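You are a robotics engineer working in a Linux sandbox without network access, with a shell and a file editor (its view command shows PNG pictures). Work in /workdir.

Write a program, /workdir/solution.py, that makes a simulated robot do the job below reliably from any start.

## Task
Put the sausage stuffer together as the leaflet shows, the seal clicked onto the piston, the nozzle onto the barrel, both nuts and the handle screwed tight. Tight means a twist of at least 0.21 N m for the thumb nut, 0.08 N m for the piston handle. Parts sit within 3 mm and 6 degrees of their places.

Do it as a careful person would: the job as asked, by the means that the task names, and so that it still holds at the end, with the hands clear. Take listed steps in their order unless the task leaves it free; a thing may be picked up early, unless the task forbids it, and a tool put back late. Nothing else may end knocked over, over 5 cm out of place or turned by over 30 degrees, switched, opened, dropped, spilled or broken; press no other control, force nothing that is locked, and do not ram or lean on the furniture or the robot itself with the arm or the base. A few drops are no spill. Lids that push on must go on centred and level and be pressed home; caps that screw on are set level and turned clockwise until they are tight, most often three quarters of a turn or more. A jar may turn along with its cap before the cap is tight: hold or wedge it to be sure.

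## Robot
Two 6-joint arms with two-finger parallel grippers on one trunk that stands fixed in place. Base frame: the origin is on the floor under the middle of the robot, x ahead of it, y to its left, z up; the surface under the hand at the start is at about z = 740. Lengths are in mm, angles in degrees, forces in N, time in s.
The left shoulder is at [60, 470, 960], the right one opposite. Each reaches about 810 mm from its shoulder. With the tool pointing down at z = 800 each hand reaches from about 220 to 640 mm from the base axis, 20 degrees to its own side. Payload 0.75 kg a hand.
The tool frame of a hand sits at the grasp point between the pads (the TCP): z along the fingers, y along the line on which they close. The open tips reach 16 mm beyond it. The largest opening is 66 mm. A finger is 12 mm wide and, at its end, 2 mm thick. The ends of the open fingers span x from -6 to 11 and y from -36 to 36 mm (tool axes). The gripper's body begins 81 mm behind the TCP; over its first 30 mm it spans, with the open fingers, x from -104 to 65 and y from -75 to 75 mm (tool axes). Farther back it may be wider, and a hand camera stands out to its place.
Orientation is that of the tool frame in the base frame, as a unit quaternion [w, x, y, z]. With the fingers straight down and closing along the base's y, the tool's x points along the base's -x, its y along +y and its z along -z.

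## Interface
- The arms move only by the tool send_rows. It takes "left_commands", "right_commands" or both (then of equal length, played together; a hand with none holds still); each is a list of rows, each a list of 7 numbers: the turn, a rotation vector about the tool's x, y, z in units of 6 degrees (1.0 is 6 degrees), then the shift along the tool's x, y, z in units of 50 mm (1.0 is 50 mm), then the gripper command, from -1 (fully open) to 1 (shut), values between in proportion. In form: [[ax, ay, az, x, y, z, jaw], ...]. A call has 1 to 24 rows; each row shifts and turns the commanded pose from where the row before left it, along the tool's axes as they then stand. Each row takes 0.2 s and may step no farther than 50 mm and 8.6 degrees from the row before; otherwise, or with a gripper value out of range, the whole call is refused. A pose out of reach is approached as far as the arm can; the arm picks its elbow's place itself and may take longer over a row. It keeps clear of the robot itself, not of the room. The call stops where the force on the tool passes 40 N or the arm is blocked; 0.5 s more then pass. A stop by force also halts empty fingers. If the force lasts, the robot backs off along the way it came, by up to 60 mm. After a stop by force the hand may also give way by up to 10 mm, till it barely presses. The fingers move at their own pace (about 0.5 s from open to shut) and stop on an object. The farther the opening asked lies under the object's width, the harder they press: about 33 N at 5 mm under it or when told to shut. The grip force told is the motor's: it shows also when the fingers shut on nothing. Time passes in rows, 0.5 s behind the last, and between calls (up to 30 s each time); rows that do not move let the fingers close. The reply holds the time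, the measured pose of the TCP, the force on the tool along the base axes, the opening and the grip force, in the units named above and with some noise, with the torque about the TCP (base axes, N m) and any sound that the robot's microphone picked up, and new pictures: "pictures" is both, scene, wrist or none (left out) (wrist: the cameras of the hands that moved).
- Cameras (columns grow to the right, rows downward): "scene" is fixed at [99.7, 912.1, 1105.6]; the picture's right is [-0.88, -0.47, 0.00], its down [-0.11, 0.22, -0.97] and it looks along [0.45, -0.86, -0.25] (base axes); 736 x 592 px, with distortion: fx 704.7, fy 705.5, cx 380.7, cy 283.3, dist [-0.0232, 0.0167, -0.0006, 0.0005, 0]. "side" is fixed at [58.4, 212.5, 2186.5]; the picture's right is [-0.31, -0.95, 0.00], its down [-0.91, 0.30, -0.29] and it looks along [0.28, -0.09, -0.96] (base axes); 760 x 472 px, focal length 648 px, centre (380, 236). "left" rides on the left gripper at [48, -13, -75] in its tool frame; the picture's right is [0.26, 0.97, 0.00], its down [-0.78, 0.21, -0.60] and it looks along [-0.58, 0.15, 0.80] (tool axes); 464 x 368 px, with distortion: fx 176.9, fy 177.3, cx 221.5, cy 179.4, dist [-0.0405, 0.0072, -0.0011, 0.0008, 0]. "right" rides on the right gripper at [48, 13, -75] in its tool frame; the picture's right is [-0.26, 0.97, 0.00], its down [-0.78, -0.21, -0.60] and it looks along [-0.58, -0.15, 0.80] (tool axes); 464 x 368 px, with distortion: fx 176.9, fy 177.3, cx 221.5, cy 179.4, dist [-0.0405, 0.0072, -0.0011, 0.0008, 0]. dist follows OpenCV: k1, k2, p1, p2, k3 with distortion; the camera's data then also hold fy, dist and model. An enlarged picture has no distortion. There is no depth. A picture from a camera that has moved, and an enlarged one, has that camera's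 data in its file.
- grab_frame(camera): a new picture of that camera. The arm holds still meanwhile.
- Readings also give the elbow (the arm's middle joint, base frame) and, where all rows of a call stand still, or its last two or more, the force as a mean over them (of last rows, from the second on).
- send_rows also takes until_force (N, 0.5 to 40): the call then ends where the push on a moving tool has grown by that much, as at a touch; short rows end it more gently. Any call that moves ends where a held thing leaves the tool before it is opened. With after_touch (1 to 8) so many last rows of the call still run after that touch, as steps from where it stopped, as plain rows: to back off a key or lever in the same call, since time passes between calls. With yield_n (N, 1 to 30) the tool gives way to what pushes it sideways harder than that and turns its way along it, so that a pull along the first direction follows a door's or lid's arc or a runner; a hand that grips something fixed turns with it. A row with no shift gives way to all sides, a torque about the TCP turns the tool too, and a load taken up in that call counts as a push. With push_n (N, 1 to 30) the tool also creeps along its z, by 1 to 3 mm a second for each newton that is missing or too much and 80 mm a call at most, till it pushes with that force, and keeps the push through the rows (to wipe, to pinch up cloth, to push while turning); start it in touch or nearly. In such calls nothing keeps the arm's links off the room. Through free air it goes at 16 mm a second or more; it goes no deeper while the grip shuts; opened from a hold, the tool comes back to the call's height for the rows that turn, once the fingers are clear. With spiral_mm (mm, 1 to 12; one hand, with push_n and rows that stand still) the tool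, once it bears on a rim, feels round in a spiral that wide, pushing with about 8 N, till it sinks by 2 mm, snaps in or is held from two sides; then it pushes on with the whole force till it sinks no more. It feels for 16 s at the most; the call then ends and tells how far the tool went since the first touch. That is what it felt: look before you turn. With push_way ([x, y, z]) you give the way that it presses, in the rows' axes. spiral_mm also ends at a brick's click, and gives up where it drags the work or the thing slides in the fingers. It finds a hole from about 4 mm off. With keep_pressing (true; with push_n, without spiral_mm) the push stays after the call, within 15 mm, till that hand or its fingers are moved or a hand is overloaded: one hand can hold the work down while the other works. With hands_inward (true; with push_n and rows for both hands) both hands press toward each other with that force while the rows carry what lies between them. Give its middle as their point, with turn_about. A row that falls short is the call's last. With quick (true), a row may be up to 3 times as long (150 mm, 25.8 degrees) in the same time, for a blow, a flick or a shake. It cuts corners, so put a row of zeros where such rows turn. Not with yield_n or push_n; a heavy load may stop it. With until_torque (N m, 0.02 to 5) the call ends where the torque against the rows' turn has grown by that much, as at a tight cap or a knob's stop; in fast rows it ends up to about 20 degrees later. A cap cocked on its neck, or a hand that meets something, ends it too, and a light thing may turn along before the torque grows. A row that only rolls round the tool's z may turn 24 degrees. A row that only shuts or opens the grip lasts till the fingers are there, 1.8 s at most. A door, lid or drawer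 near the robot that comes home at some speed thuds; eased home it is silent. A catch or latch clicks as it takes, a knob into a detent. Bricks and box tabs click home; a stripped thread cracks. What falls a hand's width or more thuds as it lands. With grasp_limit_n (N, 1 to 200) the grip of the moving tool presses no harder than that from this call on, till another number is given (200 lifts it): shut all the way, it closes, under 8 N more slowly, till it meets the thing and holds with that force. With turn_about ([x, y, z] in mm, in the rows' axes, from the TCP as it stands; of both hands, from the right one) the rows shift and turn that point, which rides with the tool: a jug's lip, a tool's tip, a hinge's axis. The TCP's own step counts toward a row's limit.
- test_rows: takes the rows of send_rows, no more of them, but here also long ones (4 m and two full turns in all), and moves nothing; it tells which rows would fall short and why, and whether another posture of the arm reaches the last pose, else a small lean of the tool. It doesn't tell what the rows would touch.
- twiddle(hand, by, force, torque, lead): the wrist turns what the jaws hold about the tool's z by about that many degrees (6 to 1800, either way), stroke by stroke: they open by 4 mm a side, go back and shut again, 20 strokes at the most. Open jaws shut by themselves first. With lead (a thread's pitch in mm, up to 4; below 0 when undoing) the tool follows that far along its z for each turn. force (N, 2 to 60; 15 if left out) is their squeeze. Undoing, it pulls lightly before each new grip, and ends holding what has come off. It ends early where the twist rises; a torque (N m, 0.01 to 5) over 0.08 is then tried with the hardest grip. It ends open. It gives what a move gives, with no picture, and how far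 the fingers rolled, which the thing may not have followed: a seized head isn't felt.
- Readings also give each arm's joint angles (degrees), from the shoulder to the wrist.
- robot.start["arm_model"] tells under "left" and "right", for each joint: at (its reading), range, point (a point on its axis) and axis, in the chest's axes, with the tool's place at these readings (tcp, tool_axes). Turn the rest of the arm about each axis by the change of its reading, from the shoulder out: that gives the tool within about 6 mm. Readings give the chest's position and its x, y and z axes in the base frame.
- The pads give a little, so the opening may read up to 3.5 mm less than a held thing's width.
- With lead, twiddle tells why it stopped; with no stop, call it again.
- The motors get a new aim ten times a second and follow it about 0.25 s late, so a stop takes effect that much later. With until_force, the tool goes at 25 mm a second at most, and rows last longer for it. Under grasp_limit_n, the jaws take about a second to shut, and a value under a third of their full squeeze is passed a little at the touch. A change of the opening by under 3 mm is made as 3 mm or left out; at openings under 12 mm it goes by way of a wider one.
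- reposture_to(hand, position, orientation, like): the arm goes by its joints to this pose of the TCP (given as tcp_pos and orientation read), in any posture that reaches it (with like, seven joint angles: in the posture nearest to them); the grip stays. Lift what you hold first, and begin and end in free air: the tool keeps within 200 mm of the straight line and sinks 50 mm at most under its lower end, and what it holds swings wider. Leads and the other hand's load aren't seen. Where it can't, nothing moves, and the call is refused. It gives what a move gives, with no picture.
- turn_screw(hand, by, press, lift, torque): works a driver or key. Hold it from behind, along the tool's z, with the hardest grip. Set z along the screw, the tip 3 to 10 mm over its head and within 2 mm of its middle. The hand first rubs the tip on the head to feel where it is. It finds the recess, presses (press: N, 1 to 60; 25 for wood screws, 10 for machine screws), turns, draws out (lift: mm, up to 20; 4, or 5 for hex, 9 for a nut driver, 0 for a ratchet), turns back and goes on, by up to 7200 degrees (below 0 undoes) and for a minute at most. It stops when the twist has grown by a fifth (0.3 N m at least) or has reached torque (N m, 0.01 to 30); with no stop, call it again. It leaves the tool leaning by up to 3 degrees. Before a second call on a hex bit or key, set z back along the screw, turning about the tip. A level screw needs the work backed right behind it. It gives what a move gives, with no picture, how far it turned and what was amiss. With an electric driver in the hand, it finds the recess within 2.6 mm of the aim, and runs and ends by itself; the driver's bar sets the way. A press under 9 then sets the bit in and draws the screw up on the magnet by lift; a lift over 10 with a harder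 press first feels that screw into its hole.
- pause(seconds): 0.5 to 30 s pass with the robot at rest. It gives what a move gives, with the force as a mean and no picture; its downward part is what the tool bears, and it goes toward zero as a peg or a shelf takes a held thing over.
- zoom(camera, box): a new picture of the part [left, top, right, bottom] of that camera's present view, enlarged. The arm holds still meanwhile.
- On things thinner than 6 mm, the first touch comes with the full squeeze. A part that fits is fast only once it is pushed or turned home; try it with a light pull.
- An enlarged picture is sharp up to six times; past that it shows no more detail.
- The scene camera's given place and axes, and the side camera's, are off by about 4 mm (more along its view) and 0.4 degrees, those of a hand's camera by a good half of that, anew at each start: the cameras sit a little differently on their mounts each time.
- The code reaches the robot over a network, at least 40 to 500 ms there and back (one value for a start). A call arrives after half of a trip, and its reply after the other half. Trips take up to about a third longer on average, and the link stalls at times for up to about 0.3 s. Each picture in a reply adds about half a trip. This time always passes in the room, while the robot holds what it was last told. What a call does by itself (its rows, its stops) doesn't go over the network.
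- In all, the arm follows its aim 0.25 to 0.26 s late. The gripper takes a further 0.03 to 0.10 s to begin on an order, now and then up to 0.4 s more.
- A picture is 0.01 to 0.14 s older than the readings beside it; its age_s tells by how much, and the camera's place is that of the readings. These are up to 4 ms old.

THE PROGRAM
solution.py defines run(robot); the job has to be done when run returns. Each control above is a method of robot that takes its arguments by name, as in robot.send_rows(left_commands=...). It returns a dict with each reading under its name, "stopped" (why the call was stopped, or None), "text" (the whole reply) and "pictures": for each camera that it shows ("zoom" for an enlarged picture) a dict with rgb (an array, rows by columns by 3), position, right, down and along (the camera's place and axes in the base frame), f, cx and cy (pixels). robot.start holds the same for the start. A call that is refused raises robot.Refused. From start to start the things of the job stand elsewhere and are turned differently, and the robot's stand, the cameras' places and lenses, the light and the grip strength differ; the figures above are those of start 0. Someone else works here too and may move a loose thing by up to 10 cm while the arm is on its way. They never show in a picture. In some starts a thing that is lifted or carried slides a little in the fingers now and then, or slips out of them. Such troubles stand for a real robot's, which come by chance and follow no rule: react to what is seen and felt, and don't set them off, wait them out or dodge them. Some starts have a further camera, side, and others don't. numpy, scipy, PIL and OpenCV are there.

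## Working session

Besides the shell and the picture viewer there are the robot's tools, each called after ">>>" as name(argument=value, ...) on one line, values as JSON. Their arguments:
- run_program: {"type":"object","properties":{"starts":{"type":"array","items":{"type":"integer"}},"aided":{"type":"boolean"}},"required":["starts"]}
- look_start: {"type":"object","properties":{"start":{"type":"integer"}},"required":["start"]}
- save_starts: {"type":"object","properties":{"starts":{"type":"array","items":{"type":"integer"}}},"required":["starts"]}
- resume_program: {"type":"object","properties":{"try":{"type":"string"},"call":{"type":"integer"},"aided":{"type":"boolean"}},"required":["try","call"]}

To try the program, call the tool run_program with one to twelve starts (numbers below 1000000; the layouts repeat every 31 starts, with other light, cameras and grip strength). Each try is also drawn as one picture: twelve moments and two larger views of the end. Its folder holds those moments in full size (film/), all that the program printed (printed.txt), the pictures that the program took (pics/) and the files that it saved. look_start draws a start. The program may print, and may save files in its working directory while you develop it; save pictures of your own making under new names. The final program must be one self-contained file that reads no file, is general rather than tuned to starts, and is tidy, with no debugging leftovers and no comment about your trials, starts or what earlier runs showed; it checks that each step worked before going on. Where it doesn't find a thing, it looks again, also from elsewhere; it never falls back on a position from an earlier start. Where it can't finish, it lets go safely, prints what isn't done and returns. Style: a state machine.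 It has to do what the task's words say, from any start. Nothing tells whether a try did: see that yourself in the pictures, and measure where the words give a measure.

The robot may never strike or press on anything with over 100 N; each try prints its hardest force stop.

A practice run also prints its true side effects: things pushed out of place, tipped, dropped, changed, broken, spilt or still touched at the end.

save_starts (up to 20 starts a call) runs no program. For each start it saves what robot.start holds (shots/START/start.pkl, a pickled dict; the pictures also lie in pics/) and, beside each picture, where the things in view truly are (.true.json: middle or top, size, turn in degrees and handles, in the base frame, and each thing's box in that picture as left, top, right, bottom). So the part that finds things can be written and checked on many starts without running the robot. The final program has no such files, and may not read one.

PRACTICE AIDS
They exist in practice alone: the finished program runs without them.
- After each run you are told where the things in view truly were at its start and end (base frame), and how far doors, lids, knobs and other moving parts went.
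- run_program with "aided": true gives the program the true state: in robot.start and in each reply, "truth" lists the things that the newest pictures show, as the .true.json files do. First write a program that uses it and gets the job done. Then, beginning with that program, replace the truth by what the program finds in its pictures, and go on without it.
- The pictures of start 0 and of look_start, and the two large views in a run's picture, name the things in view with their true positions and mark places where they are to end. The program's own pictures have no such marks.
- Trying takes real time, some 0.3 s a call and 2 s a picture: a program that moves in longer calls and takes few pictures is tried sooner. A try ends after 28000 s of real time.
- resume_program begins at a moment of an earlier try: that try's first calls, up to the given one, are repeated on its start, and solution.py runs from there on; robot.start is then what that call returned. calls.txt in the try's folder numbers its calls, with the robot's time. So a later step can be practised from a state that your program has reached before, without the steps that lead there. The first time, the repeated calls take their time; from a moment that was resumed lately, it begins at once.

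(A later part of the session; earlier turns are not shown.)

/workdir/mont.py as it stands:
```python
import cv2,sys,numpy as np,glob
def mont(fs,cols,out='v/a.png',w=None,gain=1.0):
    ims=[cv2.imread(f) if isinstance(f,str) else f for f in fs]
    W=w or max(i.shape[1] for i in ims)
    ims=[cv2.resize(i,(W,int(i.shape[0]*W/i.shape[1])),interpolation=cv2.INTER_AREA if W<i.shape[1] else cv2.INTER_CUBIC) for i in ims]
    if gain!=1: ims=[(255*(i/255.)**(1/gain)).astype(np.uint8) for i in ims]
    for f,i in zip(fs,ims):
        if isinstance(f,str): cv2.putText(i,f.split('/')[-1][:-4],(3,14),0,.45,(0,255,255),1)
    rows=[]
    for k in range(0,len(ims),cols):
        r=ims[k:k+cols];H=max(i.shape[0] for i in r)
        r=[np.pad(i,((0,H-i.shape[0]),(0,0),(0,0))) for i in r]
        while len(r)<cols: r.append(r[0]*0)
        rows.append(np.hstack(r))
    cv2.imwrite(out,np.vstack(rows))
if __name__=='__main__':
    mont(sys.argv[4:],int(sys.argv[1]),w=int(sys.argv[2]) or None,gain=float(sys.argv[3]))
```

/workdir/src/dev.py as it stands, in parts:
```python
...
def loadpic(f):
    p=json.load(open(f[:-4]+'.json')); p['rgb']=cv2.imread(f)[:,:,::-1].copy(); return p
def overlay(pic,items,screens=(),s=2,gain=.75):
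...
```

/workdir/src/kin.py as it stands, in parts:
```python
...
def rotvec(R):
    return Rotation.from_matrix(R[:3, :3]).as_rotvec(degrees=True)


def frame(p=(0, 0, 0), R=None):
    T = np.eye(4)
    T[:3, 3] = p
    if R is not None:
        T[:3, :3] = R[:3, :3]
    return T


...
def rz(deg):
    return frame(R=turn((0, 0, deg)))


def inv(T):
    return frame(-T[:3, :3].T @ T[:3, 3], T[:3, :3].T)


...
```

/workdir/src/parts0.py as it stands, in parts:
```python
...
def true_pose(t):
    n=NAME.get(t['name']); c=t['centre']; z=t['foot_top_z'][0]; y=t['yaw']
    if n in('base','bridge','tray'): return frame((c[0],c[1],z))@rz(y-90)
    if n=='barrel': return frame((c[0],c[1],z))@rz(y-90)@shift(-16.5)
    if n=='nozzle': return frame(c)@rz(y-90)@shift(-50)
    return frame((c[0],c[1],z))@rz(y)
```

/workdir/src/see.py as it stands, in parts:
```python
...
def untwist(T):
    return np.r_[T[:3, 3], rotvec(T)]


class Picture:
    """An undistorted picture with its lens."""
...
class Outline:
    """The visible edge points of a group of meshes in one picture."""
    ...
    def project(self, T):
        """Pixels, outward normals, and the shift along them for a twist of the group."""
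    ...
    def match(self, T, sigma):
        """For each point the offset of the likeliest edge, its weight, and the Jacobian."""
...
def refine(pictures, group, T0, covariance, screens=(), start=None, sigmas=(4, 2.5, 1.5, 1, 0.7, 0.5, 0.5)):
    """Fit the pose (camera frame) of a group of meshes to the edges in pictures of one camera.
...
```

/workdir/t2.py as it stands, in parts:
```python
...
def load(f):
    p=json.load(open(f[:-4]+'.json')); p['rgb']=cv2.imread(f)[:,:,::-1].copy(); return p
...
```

```bash
cd /workdir && cat > t4.py <<'E'
import sys; sys.path.insert(0,'src')
from dev import *; from see import *; import parts0; from parts0 import *
from mont import mont
np.set_printoptions(suppress=True,linewidth=170,precision=2)
views={}
for s in (17,24,25):
    st,geo,cal,logs=pickle.load(open(f'runs/009_start{s}/data.pkl','rb'))
    for cam,t,p in geo:
        p=Picture(p); views.setdefault(NAME[t['name']],[]).append([p,inv(p.stated)@true_pose(t)])
tr={}
for t in json.load(open('shots/0/pics/000_scene.true.json'))['things']: tr.setdefault(NAME.get(t['name']),[]).append(t)
for i,n,k in [(1,'barrel',0),(2,'nozzle',0),(3,'base',0),(4,'piston',0),(8,'piston',0),(4,'bridge',0),(8,'seal',0),(6,'nut',0),(5,'nut',1),(5,'handle',0)]:
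    p=Picture(loadpic('runs/004_start0/pics/%03d_zoom.png'%i)); views[n].append([p,inv(p.stated)@true_pose(tr[n][k])])
def coarse(p,g,T0,R=40,yaws=(0,)):
    gx=cv2.Sobel(p.tones,cv2.CV_32F,1,0)/8; gy=cv2.Sobel(p.tones,cv2.CV_32F,0,1)/8
    best=(-1,None)
    maps=[]
    for k in range(8):
        a=k*np.pi/8; m=np.sqrt(((gx*np.cos(a)+gy*np.sin(a))**2).mean(2)); m=cv2.GaussianBlur(cv2.dilate(m/(m+.25),np.ones((3,3))),(0,0),1); maps.append(np.pad(m,R+1))
    for y in yaws:
        T=T0@rz(y); o=Outline(p,g,T,()); uv,n,J=o.project(T); k=np.round(np.arctan2(n[:,1],n[:,0])/(np.pi/8)).astype(int)%8
        S=sum(maps[b][v+1:v+2*R+2,u+1:u+2*R+2] for (u,v),b in zip(np.round(uv).astype(int),k))/len(k)
        v,u=np.unravel_index(S.argmax(),S.shape)
        if S.max()>best[0]: best=(S.max(),frame(np.array([u-R,v-R,0])*T[2,3]/p.f)@T)
    return best[1]
def fitgeo(n,free,iters=5):
    P=dict(P0[n]); fn=getattr(parts0,n); V=views[n]; m=fn(**P)
    Ts=[coarse(p,[(m,np.eye(4))],T0,yaws=range(0,60,5) if n=='nut' else range(0,60,10) if n=='piston' else (0,)) for p,T0 in V]; T0s=list(Ts)
    cov=np.diag([4,4,4,.3,.3,3.])**2
    if n=='nozzle': cov=np.diag([4,4,4,.3,.3,1])**2
    for it,sg in enumerate([4,3,2,1.5,1,1,.7,.7,.6]):
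        m=fn(**P); g=[(m,np.eye(4))]; dm=[fn(**{**P,k:P[k]+.01}) for k in free]
        A=np.eye(len(free))/1.5**2; b=np.array([P0[n][k]-P[k] for k in free])/1.5**2; shs=[]
        for vi,(p,_) in enumerate(V):
            T,_,_,sh,c=refine([p],g,T0s[vi],cov,start=Ts[vi],sigmas=(sg,sg,sg)); Ts[vi]=T; shs.append(sh)
            o=Outline(p,g,T,()); off,w,J=o.match(T,sg); w=w/(1+(off/(1.2*sg))**2)**2/(2.5*sg)**2
            a,bb=m.edges[:,0],m.edges[:,1]; d=bb-a
            t=np.clip(np.einsum('nej,ej->ne',o.points[:,None]-a,d)/(d*d).sum(1),0,1); e=np.linalg.norm(a+t[...,None]*d-o.points[:,None],axis=2).argmin(1); t=t[np.arange(len(e)),e][:,None]
            G=np.array([((( (x.edges[e,0]*(1-t)+x.edges[e,1]*t)-o.points)/.01)*J[:,:3]).sum(1) if len(x.edges)==len(m.edges) else np.zeros(len(e)) for x in dm]).T
            pr=np.linalg.inv(cov); H=J.T@(w[:,None]*J)+pr; K=G.T@(w[:,None]*J)@np.linalg.inv(H)
            A+=G.T@(w[:,None]*G)-K@(J.T@(w[:,None]*G)); b+=G.T@(w*off)-K@(J.T@(w*off)-pr@untwist(inv(T0s[vi])@T))
        for k,x in zip(free,np.linalg.solve(A,b)): P[k]=float(P[k]+x)
    sd=np.sqrt(np.diag(np.linalg.inv(A)))
    print(n,' '.join(f'{k}={P[k]:.2f}({s:.2f})' for k,s in zip(free,sd)),np.array(shs))
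    if n=='nut': print([round(rotvec(inv(v[1])@T)[2]) for v,T in zip(V,Ts)])
    m=fn(**P); return [overlay(p,[([(m,np.eye(4))],T)],s=1) for (p,_),T in zip(V,Ts)]
fixed=dict(base=['hx','hy','sh'],barrel=['h'],nozzle=['l','b0'],piston=['l','r'],seal=[],bridge=['hx'],nut=[],handle=['l'])
if __name__=='__main__':
  for n in sys.argv[1:] or fixed:
    mont(fitgeo(n,[k for k in P0[n] if k not in fixed[n]])[:6],3,w=640,out=f'v/fit_{n}.png')
E
python3 t4.py
```

```text
base cr=19.14(0.21) pz=14.51(0.06) fil=0.86(0.04) ro=47.24(0.04) ri=40.84(0.05) cz=48.17(0.07) slot=11.88(0.08) px=75.35(0.05) pr=8.01(0.02) ph=148.13(0.16) sr=3.93(0.05) [0.68 0.75 0.74 0.79 0.69 0.69 0.68]
barrel r=39.97(0.03) rr=42.51(0.04) lip=2.03(0.04) ri=37.91(0.04) floor=2.30(0.35) oz=22.00(0.08) nr=10.97(0.08) c0=49.91(0.07) c1=54.99(0.07) cr=14.51(0.06) sr=10.95(0.04) tip=73.93(0.07) br=7.89(0.07) [0.73 0.61 0.69 0.68 0.74 0.57 0.75]
nozzle r0=15.04(0.03) l0=26.09(0.16) r1=9.53(0.03) l1=40.04(0.19) r2=7.52(0.03) b2=6.12(0.08) [0.69 0.87 0.76 0.81 0.67 0.85 0.74]
piston f0=1.94(0.12) f1=7.95(0.12) hr=28.91(0.03) hz=19.93(0.12) ch=1.51(0.03) hex=7.98(0.02) hl=175.05(0.16) sr=3.90(0.08) [0.78 0.66 0.72 0.67 0.03 0.71 0.76 0.71]
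seal ro=36.37(0.05) ri=29.31(0.04) h=11.99(0.03) ch=1.00(0.02) [0.59 0.65 0.72 0.74 0.73 0.74 0.6 ]
bridge hy=16.83(0.02) h=13.52(0.07) cr=16.01(0.18) mr=8.79(0.06) er=4.87(0.05) px=75.04(0.10) [0.87 0.79 0.86 0.82 0.87 0.84 0.94]
nut br=10.07(0.07) bz=3.00(1.50) k0=6.94(0.06) k1=17.95(0.07) top=20.00(1.50) r=14.94(0.03) lobe=1.02(0.02) [0.62 0.73 0.62 0.71 0.81 0.77 0.59 0.7 ]
[30, 30, 30, 30, 30, 30, 31, 30]
handle r=12.98(0.03) h=29.91(0.10) ch=1.98(0.03) br=8.38(0.03) bz=19.91(0.09) bc=2.46(0.05) [0.67 0.71 0.46 0.57 0.58 0.7  0.69]
```

```bash
cd /workdir; ls; wc -l src/*.py; cat src/kin.py
```

```text
all.txt
mont.py
pics
runs
shots
solution.py
src
start0
t1.py
t2.py
t3.py
t4.py
v
   57 src/dev.py
  150 src/kin.py
   49 src/parts0.py
  123 src/see.py
  103 src/shapes.py
  482 total
import numpy as np
import cv2
from scipy.spatial.transform import Rotation

# ---------------------------------------------------------------- geometry

UP = np.array([0.0, 0.0, 1.0])


def unit(v):
    v = np.asarray(v, float)
    return v / np.linalg.norm(v, axis=-1, keepdims=True)


def wrap(deg):
    return (deg + 180.0) % 360.0 - 180.0


def heading(deg):
    return np.array([np.cos(np.radians(deg)), np.sin(np.radians(deg)), 0.0])


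def bearing(v):
    return float(np.degrees(np.arctan2(v[1], v[0])))


def turn(rotvec):
    """Rotation matrix of a rotation vector in degrees."""
    return cv2.Rodrigues(np.radians(np.asarray(rotvec, float)))[0]


def rotvec(R):
    return Rotation.from_matrix(R[:3, :3]).as_rotvec(degrees=True)


def frame(p=(0, 0, 0), R=None):
    T = np.eye(4)
    T[:3, 3] = p
    if R is not None:
        T[:3, :3] = R[:3, :3]
    return T


def shift(x=0.0, y=0.0, z=0.0):
    return frame((x, y, z))


def rx(deg):
    return frame(R=turn((deg, 0, 0)))


def ry(deg):
    return frame(R=turn((0, deg, 0)))


def rz(deg):
    return frame(R=turn((0, 0, deg)))


def inv(T):
    return frame(-T[:3, :3].T @ T[:3, 3], T[:3, :3].T)


def apply(T, points):
    return np.asarray(points, float) @ T[:3, :3].T + T[:3, 3]


def blend(A, B, s):
    R = A[:3, :3] @ turn(s * rotvec(A[:3, :3].T @ B[:3, :3]))
    return frame((1 - s) * A[:3, 3] + s * B[:3, 3], R)


def gap(A, B):
    """Distance (mm) and angle (degrees) between two frames."""
    return (float(np.linalg.norm(A[:3, 3] - B[:3, 3])),
            float(np.linalg.norm(rotvec(A[:3, :3].T @ B[:3, :3]))))


def yaw_of(T):
    return bearing(T[:3, 0])


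def tilt_of(T):
    return float(np.degrees(np.arccos(np.clip(T[2, 2], -1, 1))))


# -------------------------------------------------------------- kinematics

SIDE = {"left": 1.0, "right": -1.0}
UPPER_ARM = np.array([59.55, 0.0, 300.0])
FOREARM = 300.0
WRIST_TO_TCP = 199.7
JOINT_LOW = np.array([-175.0, -104.0, 2.0, -175.0, -105.0, -175.0])
JOINT_HIGH = np.array([175.0, 70.0, 178.0, 175.0, 126.0, 175.0])


def shoulder(hand):
    return np.array([60.0, 470.0 * SIDE[hand], 960.0])


def chain(hand, q):
    """Tool frame, and a point and the axis of every joint, at the angles q."""
    s = -SIDE[hand]
    waist = frame(shoulder(hand)) @ rz(s * q[0])
    elbow = waist @ ry(q[1]) @ frame(UPPER_ARM) @ ry(q[2] - 90)
    wrist = elbow @ shift(FOREARM) @ rx(s * q[3]) @ ry(q[4])
    tool = wrist @ rx(s * q[5]) @ shift(WRIST_TO_TCP) @ ry(90)
    points = [waist[:3, 3]] * 2 + [elbow[:3, 3]] + [wrist[:3, 3]] * 3
    axes = [s * UP, waist[:3, 1], waist[:3, 1], s * elbow[:3, 0], wrist[:3, 1], s * wrist[:3, 0]]
    return tool, np.array(points), np.array(axes)


def forward(hand, q):
    return chain(hand, q)[0]


def jacobian(hand, q, point=None):
    """Shift (mm) of a point on the tool, and its turn (degrees), per degree of each joint."""
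    tool, points, axes = chain(hand, q)
    point = tool[:3, 3] if point is None else point
    return np.vstack([np.radians(np.cross(axes, point - points)).T, axes.T])


def inverse(hand, T, near=None):
    """Elbow-up joint angles for a tool frame (nearest to `near`), or None if out of reach."""
    s = -SIDE[hand]
    w = T[:3, 3] - WRIST_TO_TCP * T[:3, 2] - shoulder(hand)
    a, d = np.linalg.norm(UPPER_ARM), np.linalg.norm(w)
    if not 60 < d < a + FOREARM - 0.5:
        return None
    crank = np.degrees(np.arctan2(UPPER_ARM[0], UPPER_ARM[2]))
    lift = np.degrees(np.arccos((a * a + d * d - FOREARM ** 2) / (2 * a * d)))
    bend = np.degrees(np.arccos((d * d - a * a - FOREARM ** 2) / (2 * a * FOREARM)))
    q1 = np.degrees(np.arctan2(np.hypot(w[0], w[1]), w[2])) - lift - crank
    q2 = bend + crank
    M = (rz(bearing(w)) @ ry(q1 + q2 - 90))[:3, :3].T @ (T @ ry(-90))[:3, :3]
    pitch = np.degrees(np.arccos(np.clip(M[0, 0], -1, 1)))
    roll = np.degrees(np.arctan2(M[1, 0], -M[2, 0]))
    spin = np.degrees(np.arctan2(M[0, 1], M[0, 2]))
    q = np.array([s * bearing(w), q1, q2, s * roll, pitch, s * spin])
    flipped = np.array([*q[:3], wrap(q[3] + 180), -pitch, wrap(q[5] + 180)])
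    if near is None:
        return q
    return min((q, flipped), key=lambda c: abs(c[3] - near[3]) + abs(c[4] - near[4]))


def tool_frame(p, camera_side, lean=0.0):
    """Tool at p, fingers down, its x (the camera's side) towards the bearing `camera_side`.
    With `lean` the gripper's body leans over to the camera's side (below 0: away from it)."""
    return frame(p) @ rz(camera_side) @ ry(lean) @ rx(180)
```

```bash
cd /workdir; cat src/shapes.py src/parts0.py src/see.py
```

```text
from kin import *

# ------------------------------------------------------------------ shapes

RED, BLACK, WHITE, STEEL, HIDDEN = range(5)


def revolve(profile, n=48, T=np.eye(4)):
    """Rings of a body of revolution about z; the profile (r, z) runs up its outside."""
    a = np.linspace(0, 2 * np.pi, n, endpoint=False)
    return np.array([apply(T, np.c_[r * np.cos(a), r * np.sin(a), np.full(n, z)]) for r, z in profile])


def extrude(levels, T=np.eye(4)):
    """Rings of a capped solid from (outline, z) pairs, lowest first; outlines run anticlockwise."""
    rings = [np.c_[np.asarray(o, float), np.full(len(o), z)] for o, z in levels]
    caps = [np.tile(r.mean(0), (len(r), 1)) for r in (rings[0], rings[-1])]
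    return apply(T, np.array([caps[0], *rings, caps[1]]))


def oblong(hx, hy, r, n=7):
    points = []
    for k, (sx, sy) in enumerate(((1, 1), (-1, 1), (-1, -1), (1, -1))):
        a = np.radians(90 * k + np.linspace(0, 90, n))
        points += list(np.c_[sx * (hx - r) + r * np.cos(a), sy * (hy - r) + r * np.sin(a)])
    return np.array(points)


def rectangle(x0, x1, y0, y1):
    return [(x1, y0), (x1, y1), (x0, y1), (x0, y0)]


def block(x0, x1, y0, y1, z0, z1, T=np.eye(4)):
    return extrude([(rectangle(x0, x1, y0, y1), z) for z in (z0, z1)], T)


class Mesh:
    """A solid made of lofted rings, with the edges that can show in a picture."""

    def __init__(self, *lofts):
        triangles, edges, colours, surface = [], [], [], []
        for rings, colour in lofts:
            a, d = rings[:-1], rings[1:]
            b, c = np.roll(a, -1, 1), np.roll(d, -1, 1)
            normal = np.cross(c - a, d - b)
            normal /= np.linalg.norm(normal, axis=-1, keepdims=True) + 1e-12
            for corners in ((a, b, c), (a, c, d)):
                triangles.append(np.stack(corners, 2).reshape(-1, 3, 3))
                colours.append(np.full(len(triangles[-1]), colour))
            closed = np.allclose(rings[0], rings[-1])
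            rim = np.stack([a, b, normal, np.roll(normal, 1, 0)], 2)[0 if closed else 1:]
            seam = np.stack([a, d, normal, np.roll(normal, 1, 1)], 2)
            if colour != HIDDEN:
                for group in (rim, seam):
                    edges.append(group.reshape(-1, 4, 3))
                    surface.append(np.full(len(edges[-1]), colour))
        triangles, colours = np.concatenate(triangles), np.concatenate(colours)
        normal = np.cross(triangles[:, 1] - triangles[:, 0], triangles[:, 2] - triangles[:, 0])
        keep = np.linalg.norm(normal, axis=1) > 1e-6
        self.triangles, self.normals, self.colours = triangles[keep], normal[keep], colours[keep]
        edges = np.concatenate(edges) if edges else np.zeros((0, 4, 3))
        surface = np.concatenate(surface) if surface else np.zeros(0, int)
        bend = np.einsum("ij,ij->i", edges[:, 2], edges[:, 3])
        keep = ((np.linalg.norm(edges[:, 1] - edges[:, 0], axis=1) > 1e-6) & (bend < 0.99999)
                & (np.linalg.norm(edges[:, 2:], axis=2).min(1) > 0.5))
        self.edges, self.edge_colours, self.sharp = edges[keep], surface[keep], bend[keep] < 0.8
        corners = self.triangles.reshape(-1, 3)
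        self.low, self.high = corners.min(0), corners.max(0)
        self.middle = (self.low + self.high) / 2
        self.radius = float(np.linalg.norm(corners - self.middle, axis=1).max())

    def outline(self, eye, spacing):
        """Points on the creases and contours seen from `eye`, `spacing` (an angle) apart:
        their places, tangents, outward directions, colours and whether they are contours."""
        a, b, n1, n2 = self.edges.transpose(1, 0, 2)
        view = eye - (a + b) / 2
        front1, front2 = np.einsum("ij,ij->i", n1, view) > 0, np.einsum("ij,ij->i", n2, view) > 0
        contour = front1 != front2
        shown = np.flatnonzero(contour | (self.sharp & front1))
        view = view[shown]
        span = np.linalg.norm(np.cross((b - a)[shown], view), axis=1) / np.einsum("ij,ij->i", view, view)
        span = np.minimum(span, 2.0)
        end = np.cumsum(span)
        at = np.arange(spacing / 2, end[-1] if len(end) else 0, spacing)
        k = np.searchsorted(end, at)
        i = shown[k]
        points = b[i] + (a[i] - b[i]) * ((end[k] - at) / span[k])[:, None]
        return points, unit(b[i] - a[i]), unit(n1[i] + n2[i] + 1e-9), self.edge_colours[i], contour[i]

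    def hides(self, eye, points):
        """Which of the points lie behind this solid for the eye."""
        rays = points - eye
        along = np.clip((rays @ (self.middle - eye)) / np.einsum("ij,ij->i", rays, rays), 0, 1)
        near = np.flatnonzero(np.linalg.norm(eye + along[:, None] * rays - self.middle, axis=1) < self.radius)
        hidden = np.zeros(len(points), bool)
        corners = self.triangles - eye
        corners = corners[np.einsum("ij,ij->i", self.normals, corners[:, 0]) < -1e-6]
        if len(near) and len(corners):
            M = np.linalg.inv(corners.transpose(0, 2, 1)).astype(np.float32)
            r = rays[near].T.astype(np.float32)
            u, v, w = M[:, 0] @ r, M[:, 1] @ r, M[:, 2] @ r
            hidden[near] = ((np.minimum(np.minimum(u, v), w) >= 0) & (u + v + w > 1)).any(0)
        return hidden
from shapes import *
P0=dict(
 base=dict(hx=100,hy=62.5,cr=14,pz=14,fil=1.5,ro=46.5,ri=41.2,cz=48,slot=12.5,px=73,pr=8,ph=148,sr=3.9,sh=172),
 barrel=dict(r=40.5,rr=42.5,h=110,lip=2.5,ri=38,floor=3,oz=20,nr=11.5,c0=48,c1=53,cr=14,sr=11,tip=73.5,br=8),
 nozzle=dict(r0=15,l0=30,r1=10,l1=42,r2=8,l=100,b0=11.3,b2=6.6),
 piston=dict(r=36,f0=2,f1=8,hr=29,hz=20,ch=1.3,hex=8,hl=175,sr=3.9,l=184),
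 seal=dict(ro=36.5,ri=29.3,h=12,ch=.8),
 bridge=dict(hx=93,hy=17,h=14,cr=16.9,mr=9,er=4.8,px=73),
 nut=dict(br=9.8,bz=3,k0=7,k1=18,top=20,r=15,lobe=1,),
 handle=dict(r=13,h=30,ch=1.5,br=8.5,bz=21,l=50,bc=2),
 tray=dict(hx=140,hy=160,cr=20,h=10,w=5,fl=4),
)
def base(hx,hy,cr,pz,fil,ro,ri,cz,slot,px,pr,ph,sr,sh):
    # x: out of the slot, y: along the posts
    sw=[]
    for s in np.linspace(0,1,45):
        ring=[]
        for r,z in ((ri,pz),(ri,cz),(ro,cz),(ro,pz)):
            a0=np.arcsin(slot/r); a=a0+s*(2*np.pi-2*a0); ring.append((r*np.cos(a),r*np.sin(a),z))
        sw.append(ring)
    sw=np.array(sw); sw=np.array([np.tile(sw[0].mean(0),(4,1)),*sw,np.tile(sw[-1].mean(0),(4,1))])
    post=[(0,pz),(pr,pz),(pr,ph),(sr,ph),(sr,sh-1),(sr-1,sh),(0,sh)]
    return Mesh((extrude([(oblong(hy,hx,cr),0),(oblong(hy,hx,cr),pz-fil),(oblong(hy-fil,hx-fil,cr-fil),pz)]),RED),(sw,RED),*[(revolve(post,24,shift(y=s*px)),STEEL) for s in (1,-1)])
def barrel(r,rr,h,lip,ri,floor,oz,nr,c0,c1,cr,sr,tip,br):
    return Mesh((revolve([(0,0),(r,0),(r,h-lip),(rr,h-lip),(rr,h),(ri,h),(ri,floor),(0,floor)]),STEEL),
      (revolve([(nr,r-1),(nr,c0),(cr,c0),(cr,c1),(sr,c1),(sr,tip-1.2),(sr-1.2,tip),(br,tip),(br,r),(0,r)],24,shift(z=oz)@ry(90)),STEEL))
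def nozzle(r0,l0,r1,l1,r2,l,b0,b2):
    return Mesh((revolve([(b0,0),(r0,0),(r0,l0),(r1,l1),(r2,l),(b2,l),(b2,l1),(b0,l0),(b0,0)],32,ry(90)),WHITE))
def piston(r,f0,f1,hr,hz,ch,hex,hl,sr,l):
    return Mesh((revolve([(0,0),(r-f0,0),(r,f0),(r,f1),(hr,f1),(hr,hz-ch),(hr-ch,hz),(0,hz)]),WHITE),
      (revolve([(0,hz),(hex,hz),(hex,hl-1),(hex-1,hl),(0,hl)],6),STEEL),(revolve([(sr,hl),(sr,l-1),(sr-1,l),(0,l)],16),STEEL))
def seal(ro,ri,h,ch):
    return Mesh((revolve([(ri,0),(ro-ch,0),(ro,ch),(ro,h-ch),(ro-ch,h),(ri,h),(ri,0)]),RED))
def bridge(hx,hy,h,cr,mr,er,px):
    return Mesh((extrude([(oblong(hy,hx,cr),0),(oblong(hy,hx,cr),h)]),RED),*[(revolve([(r+.01,h),(r,h),(r,h-1)],24,shift(y=y)),STEEL) for r,y in((mr,0),(er,px),(er,-px))])
def nut(br,bz,k0,k1,top,r,lobe):
    a=np.linspace(0,2*np.pi,48,endpoint=False); o=(r+lobe*np.cos(6*a))[:,None]*np.c_[np.cos(a),np.sin(a)]
    return Mesh((revolve([(0,0),(br,0),(br,k0)],24),STEEL),(extrude([(o,k0),(o,k1),(o*.5,top-.3)]),BLACK))
def handle(r,h,ch,br,bz,l,bc):
    return Mesh((revolve([(0,0),(r,0),(r,h-ch),(r-ch,h),(0,h)],32),BLACK),(revolve([(0,-l),(br-bc,-l),(br,bc-l),(br,l-bc),(br-bc,l),(0,l)],24,shift(z=bz)@ry(90)),BLACK))
def tray(hx,hy,cr,h,w,fl):
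    return Mesh((extrude([(oblong(hy,hx,cr),0),(oblong(hy,hx,cr),h)]),STEEL))
NAME={'stuffer base':'base','stuffer barrel':'barrel','sausage nozzle':'nozzle','stuffer piston':'piston','piston seal':'seal','guide bridge':'bridge','thumb nut':'nut','piston handle':'handle','parts tray':'tray'}
def true_pose(t):
    n=NAME.get(t['name']); c=t['centre']; z=t['foot_top_z'][0]; y=t['yaw']
    if n in('base','bridge','tray'): return frame((c[0],c[1],z))@rz(y-90)
    if n=='barrel': return frame((c[0],c[1],z))@rz(y-90)@shift(-16.5)
    if n=='nozzle': return frame(c)@rz(y-90)@shift(-50)
    return frame((c[0],c[1],z))@rz(y)
from shapes import *

# ------------------------------------------------------------ edge fitting


def twist(d):
    """Frame of a small shift (mm) and turn (degrees)."""
    return frame(d[:3], turn(d[3:]))


def untwist(T):
    return np.r_[T[:3, 3], rotvec(T)]


class Picture:
    """An undistorted picture with its lens."""

    def __init__(self, data):
        self.f, self.centre = float(data["f"]), np.array([data["cx"], data["cy"]], float) + PIXEL_ORIGIN
        self.rgb = np.asarray(data["rgb"])[:, :, :3]
        self.size = np.array(self.rgb.shape[1::-1])
        self.stated = frame(data["position"], Rotation.from_matrix(
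            np.array([data["right"], data["down"], data["along"]], float).T).as_matrix())
        self.tones = cv2.GaussianBlur(np.sqrt(self.rgb.astype(np.float32) + 8), (0, 0), 0.7)

    def pixel(self, points):
        return self.centre + self.f * points[..., :2] / np.maximum(points[..., 2:], 1e-3)

    def ray(self, pixels):
        xy = (np.asarray(pixels, float) - self.centre) / self.f
        return np.concatenate([xy, np.ones_like(xy[..., :1])], -1)

    def sample(self, image, uv):
        uv = uv.astype(np.float32)
        return cv2.remap(image, uv[..., 0], uv[..., 1], cv2.INTER_LINEAR, borderMode=cv2.BORDER_REPLICATE)


PIXEL_ORIGIN = 0.0


class Outline:
    """The visible edge points of a group of meshes in one picture."""

    def __init__(self, picture, group, T, screens, spacing=4.0):
        self.picture = picture
        found = []
        for mesh, local in group:
            points, tangents, outward, colours, contour = mesh.outline(inv(T @ local)[:3, 3], spacing / picture.f)
            R = local[:3, :3].T
            found.append((apply(local, points), tangents @ R, outward @ R, colours, contour))
        points, tangents, outward, colours, contour = (np.concatenate(c) for c in zip(*found))
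        lifted = apply(T, points + 0.5 * outward)
        uv = picture.pixel(lifted)
        keep = (lifted[:, 2] > 15) & (uv > 3).all(1) & (uv < picture.size - 4).all(1)
        for mesh, at in [(m, T @ local) for m, local in group] + list(screens):
            back = inv(at)
            keep[keep] = ~mesh.hides(back[:3, 3], apply(back, lifted[keep]))
        self.points, self.tangents, self.outward = points[keep], tangents[keep], outward[keep]
        self.colours, self.contour = colours[keep], contour[keep]

    def project(self, T):
        """Pixels, outward normals, and the shift along them for a twist of the group."""
        X = apply(T, self.points)
        f, uv = self.picture.f, self.picture.pixel(X)
        xy, depth = X[:, :2] / X[:, 2:], X[:, 2:]
        along, out = (v[:, :2] - xy * v[:, 2:] for v in (self.tangents @ T[:3, :3].T, self.outward @ T[:3, :3].T))
        normals = unit(along[:, ::-1] * [1, -1] + 1e-12)
        normals *= np.where(np.einsum("ij,ij->i", normals, out) < 0, -1, 1)[:, None]
        g = (np.c_[normals, -np.einsum("ij,ij->i", normals, xy)] * f / depth) @ T[:3, :3]
        return uv, normals, np.c_[g, np.radians(np.cross(self.points, g))]

    def contrast(self, uv, normals, reach):
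        """How strong an edge of the right kind lies at each offset along the normals."""
        offsets = np.arange(-reach - 0.5, reach + 0.6, 0.5)
        line = uv[:, None] + offsets[:, None] * normals[:, None]
        side = normals[:, None, ::-1] * [1.2, -1.2]
        tones = sum(self.picture.sample(self.picture.tones, line + k * side) for k in (-1, 0, 1)) / 3
        slope = tones[:, 2:] - tones[:, :-2]
        strength = np.sqrt((slope ** 2).mean(2))
        light, redness = slope.mean(2), slope[..., 0] - slope[..., 1]
        for colour, fits in ((RED, redness < 0), (BLACK, light > 0), (WHITE, light < 0)):
            mine = (self.contour & (self.colours == colour))[:, None]
            strength = np.where(mine & ~fits, 0.3 * strength, strength)
        return offsets[1:-1], strength

    def match(self, T, sigma):
        """For each point the offset of the likeliest edge, its weight, and the Jacobian."""
        uv, normals, J = self.project(T)
        offsets, strength = self.contrast(uv, normals, np.ceil(2.5 * sigma + 1))
        mid, before, after = strength[:, 1:-1], strength[:, :-2], strength[:, 2:]
        clear = np.clip(mid - EDGE_NOISE, 0, None)
        score = clear / (clear + 0.25) * np.exp(-0.5 * (offsets[1:-1] / (sigma + 0.5)) ** 2)
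        k = np.argmax(score * ((mid >= before) & (mid > after)), 1)
        i = np.arange(len(k))
        m, b, a, c = mid[i, k], before[i, k], after[i, k], clear[i, k]
        offset = offsets[k + 1] + 0.25 * np.clip((a - b) / np.maximum(2 * m - a - b, 1e-6), -1, 1)
        return offset, (c / (c + 0.12)) * ((m >= b) & (m > a)), J


EDGE_NOISE = 0.05


def refine(pictures, group, T0, covariance, screens=(), start=None, sigmas=(4, 2.5, 1.5, 1, 0.7, 0.5, 0.5)):
    """Fit the pose (camera frame) of a group of meshes to the edges in pictures of one camera.
    Returns the pose, the edges' information matrix and gradient, the share matched and the count."""
    prior = np.linalg.inv(covariance)
    T = T0 if start is None else start
    H, g, share, count = np.zeros((6, 6)), np.zeros(6), 0.0, 0
    for step, sigma in enumerate(sigmas):
        if step % 3 == 0:
            outlines = [o for o in (Outline(p, group, T, screens) for p in pictures) if len(o.points)]
        if not outlines:
            break
        offset, weight, J = (np.concatenate(c) for c in zip(*(o.match(T, sigma) for o in outlines)))
        known, d = untwist(inv(T0) @ T), np.zeros(6)
        for _ in range(4):
            r = offset - J @ d
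            w = weight / (1 + (r / (1.2 * sigma)) ** 2) ** 2 / (2.5 * sigma) ** 2
            H, g = J.T @ (w[:, None] * J), J.T @ (w * offset)
            d = np.linalg.solve(H + prior, g - prior @ known)
        T, g = T @ twist(d), g - H @ d
        share, count = float(np.mean(weight * (np.abs(offset - J @ d) < 1.0))), len(offset)
    return T, H, g, share, count
```

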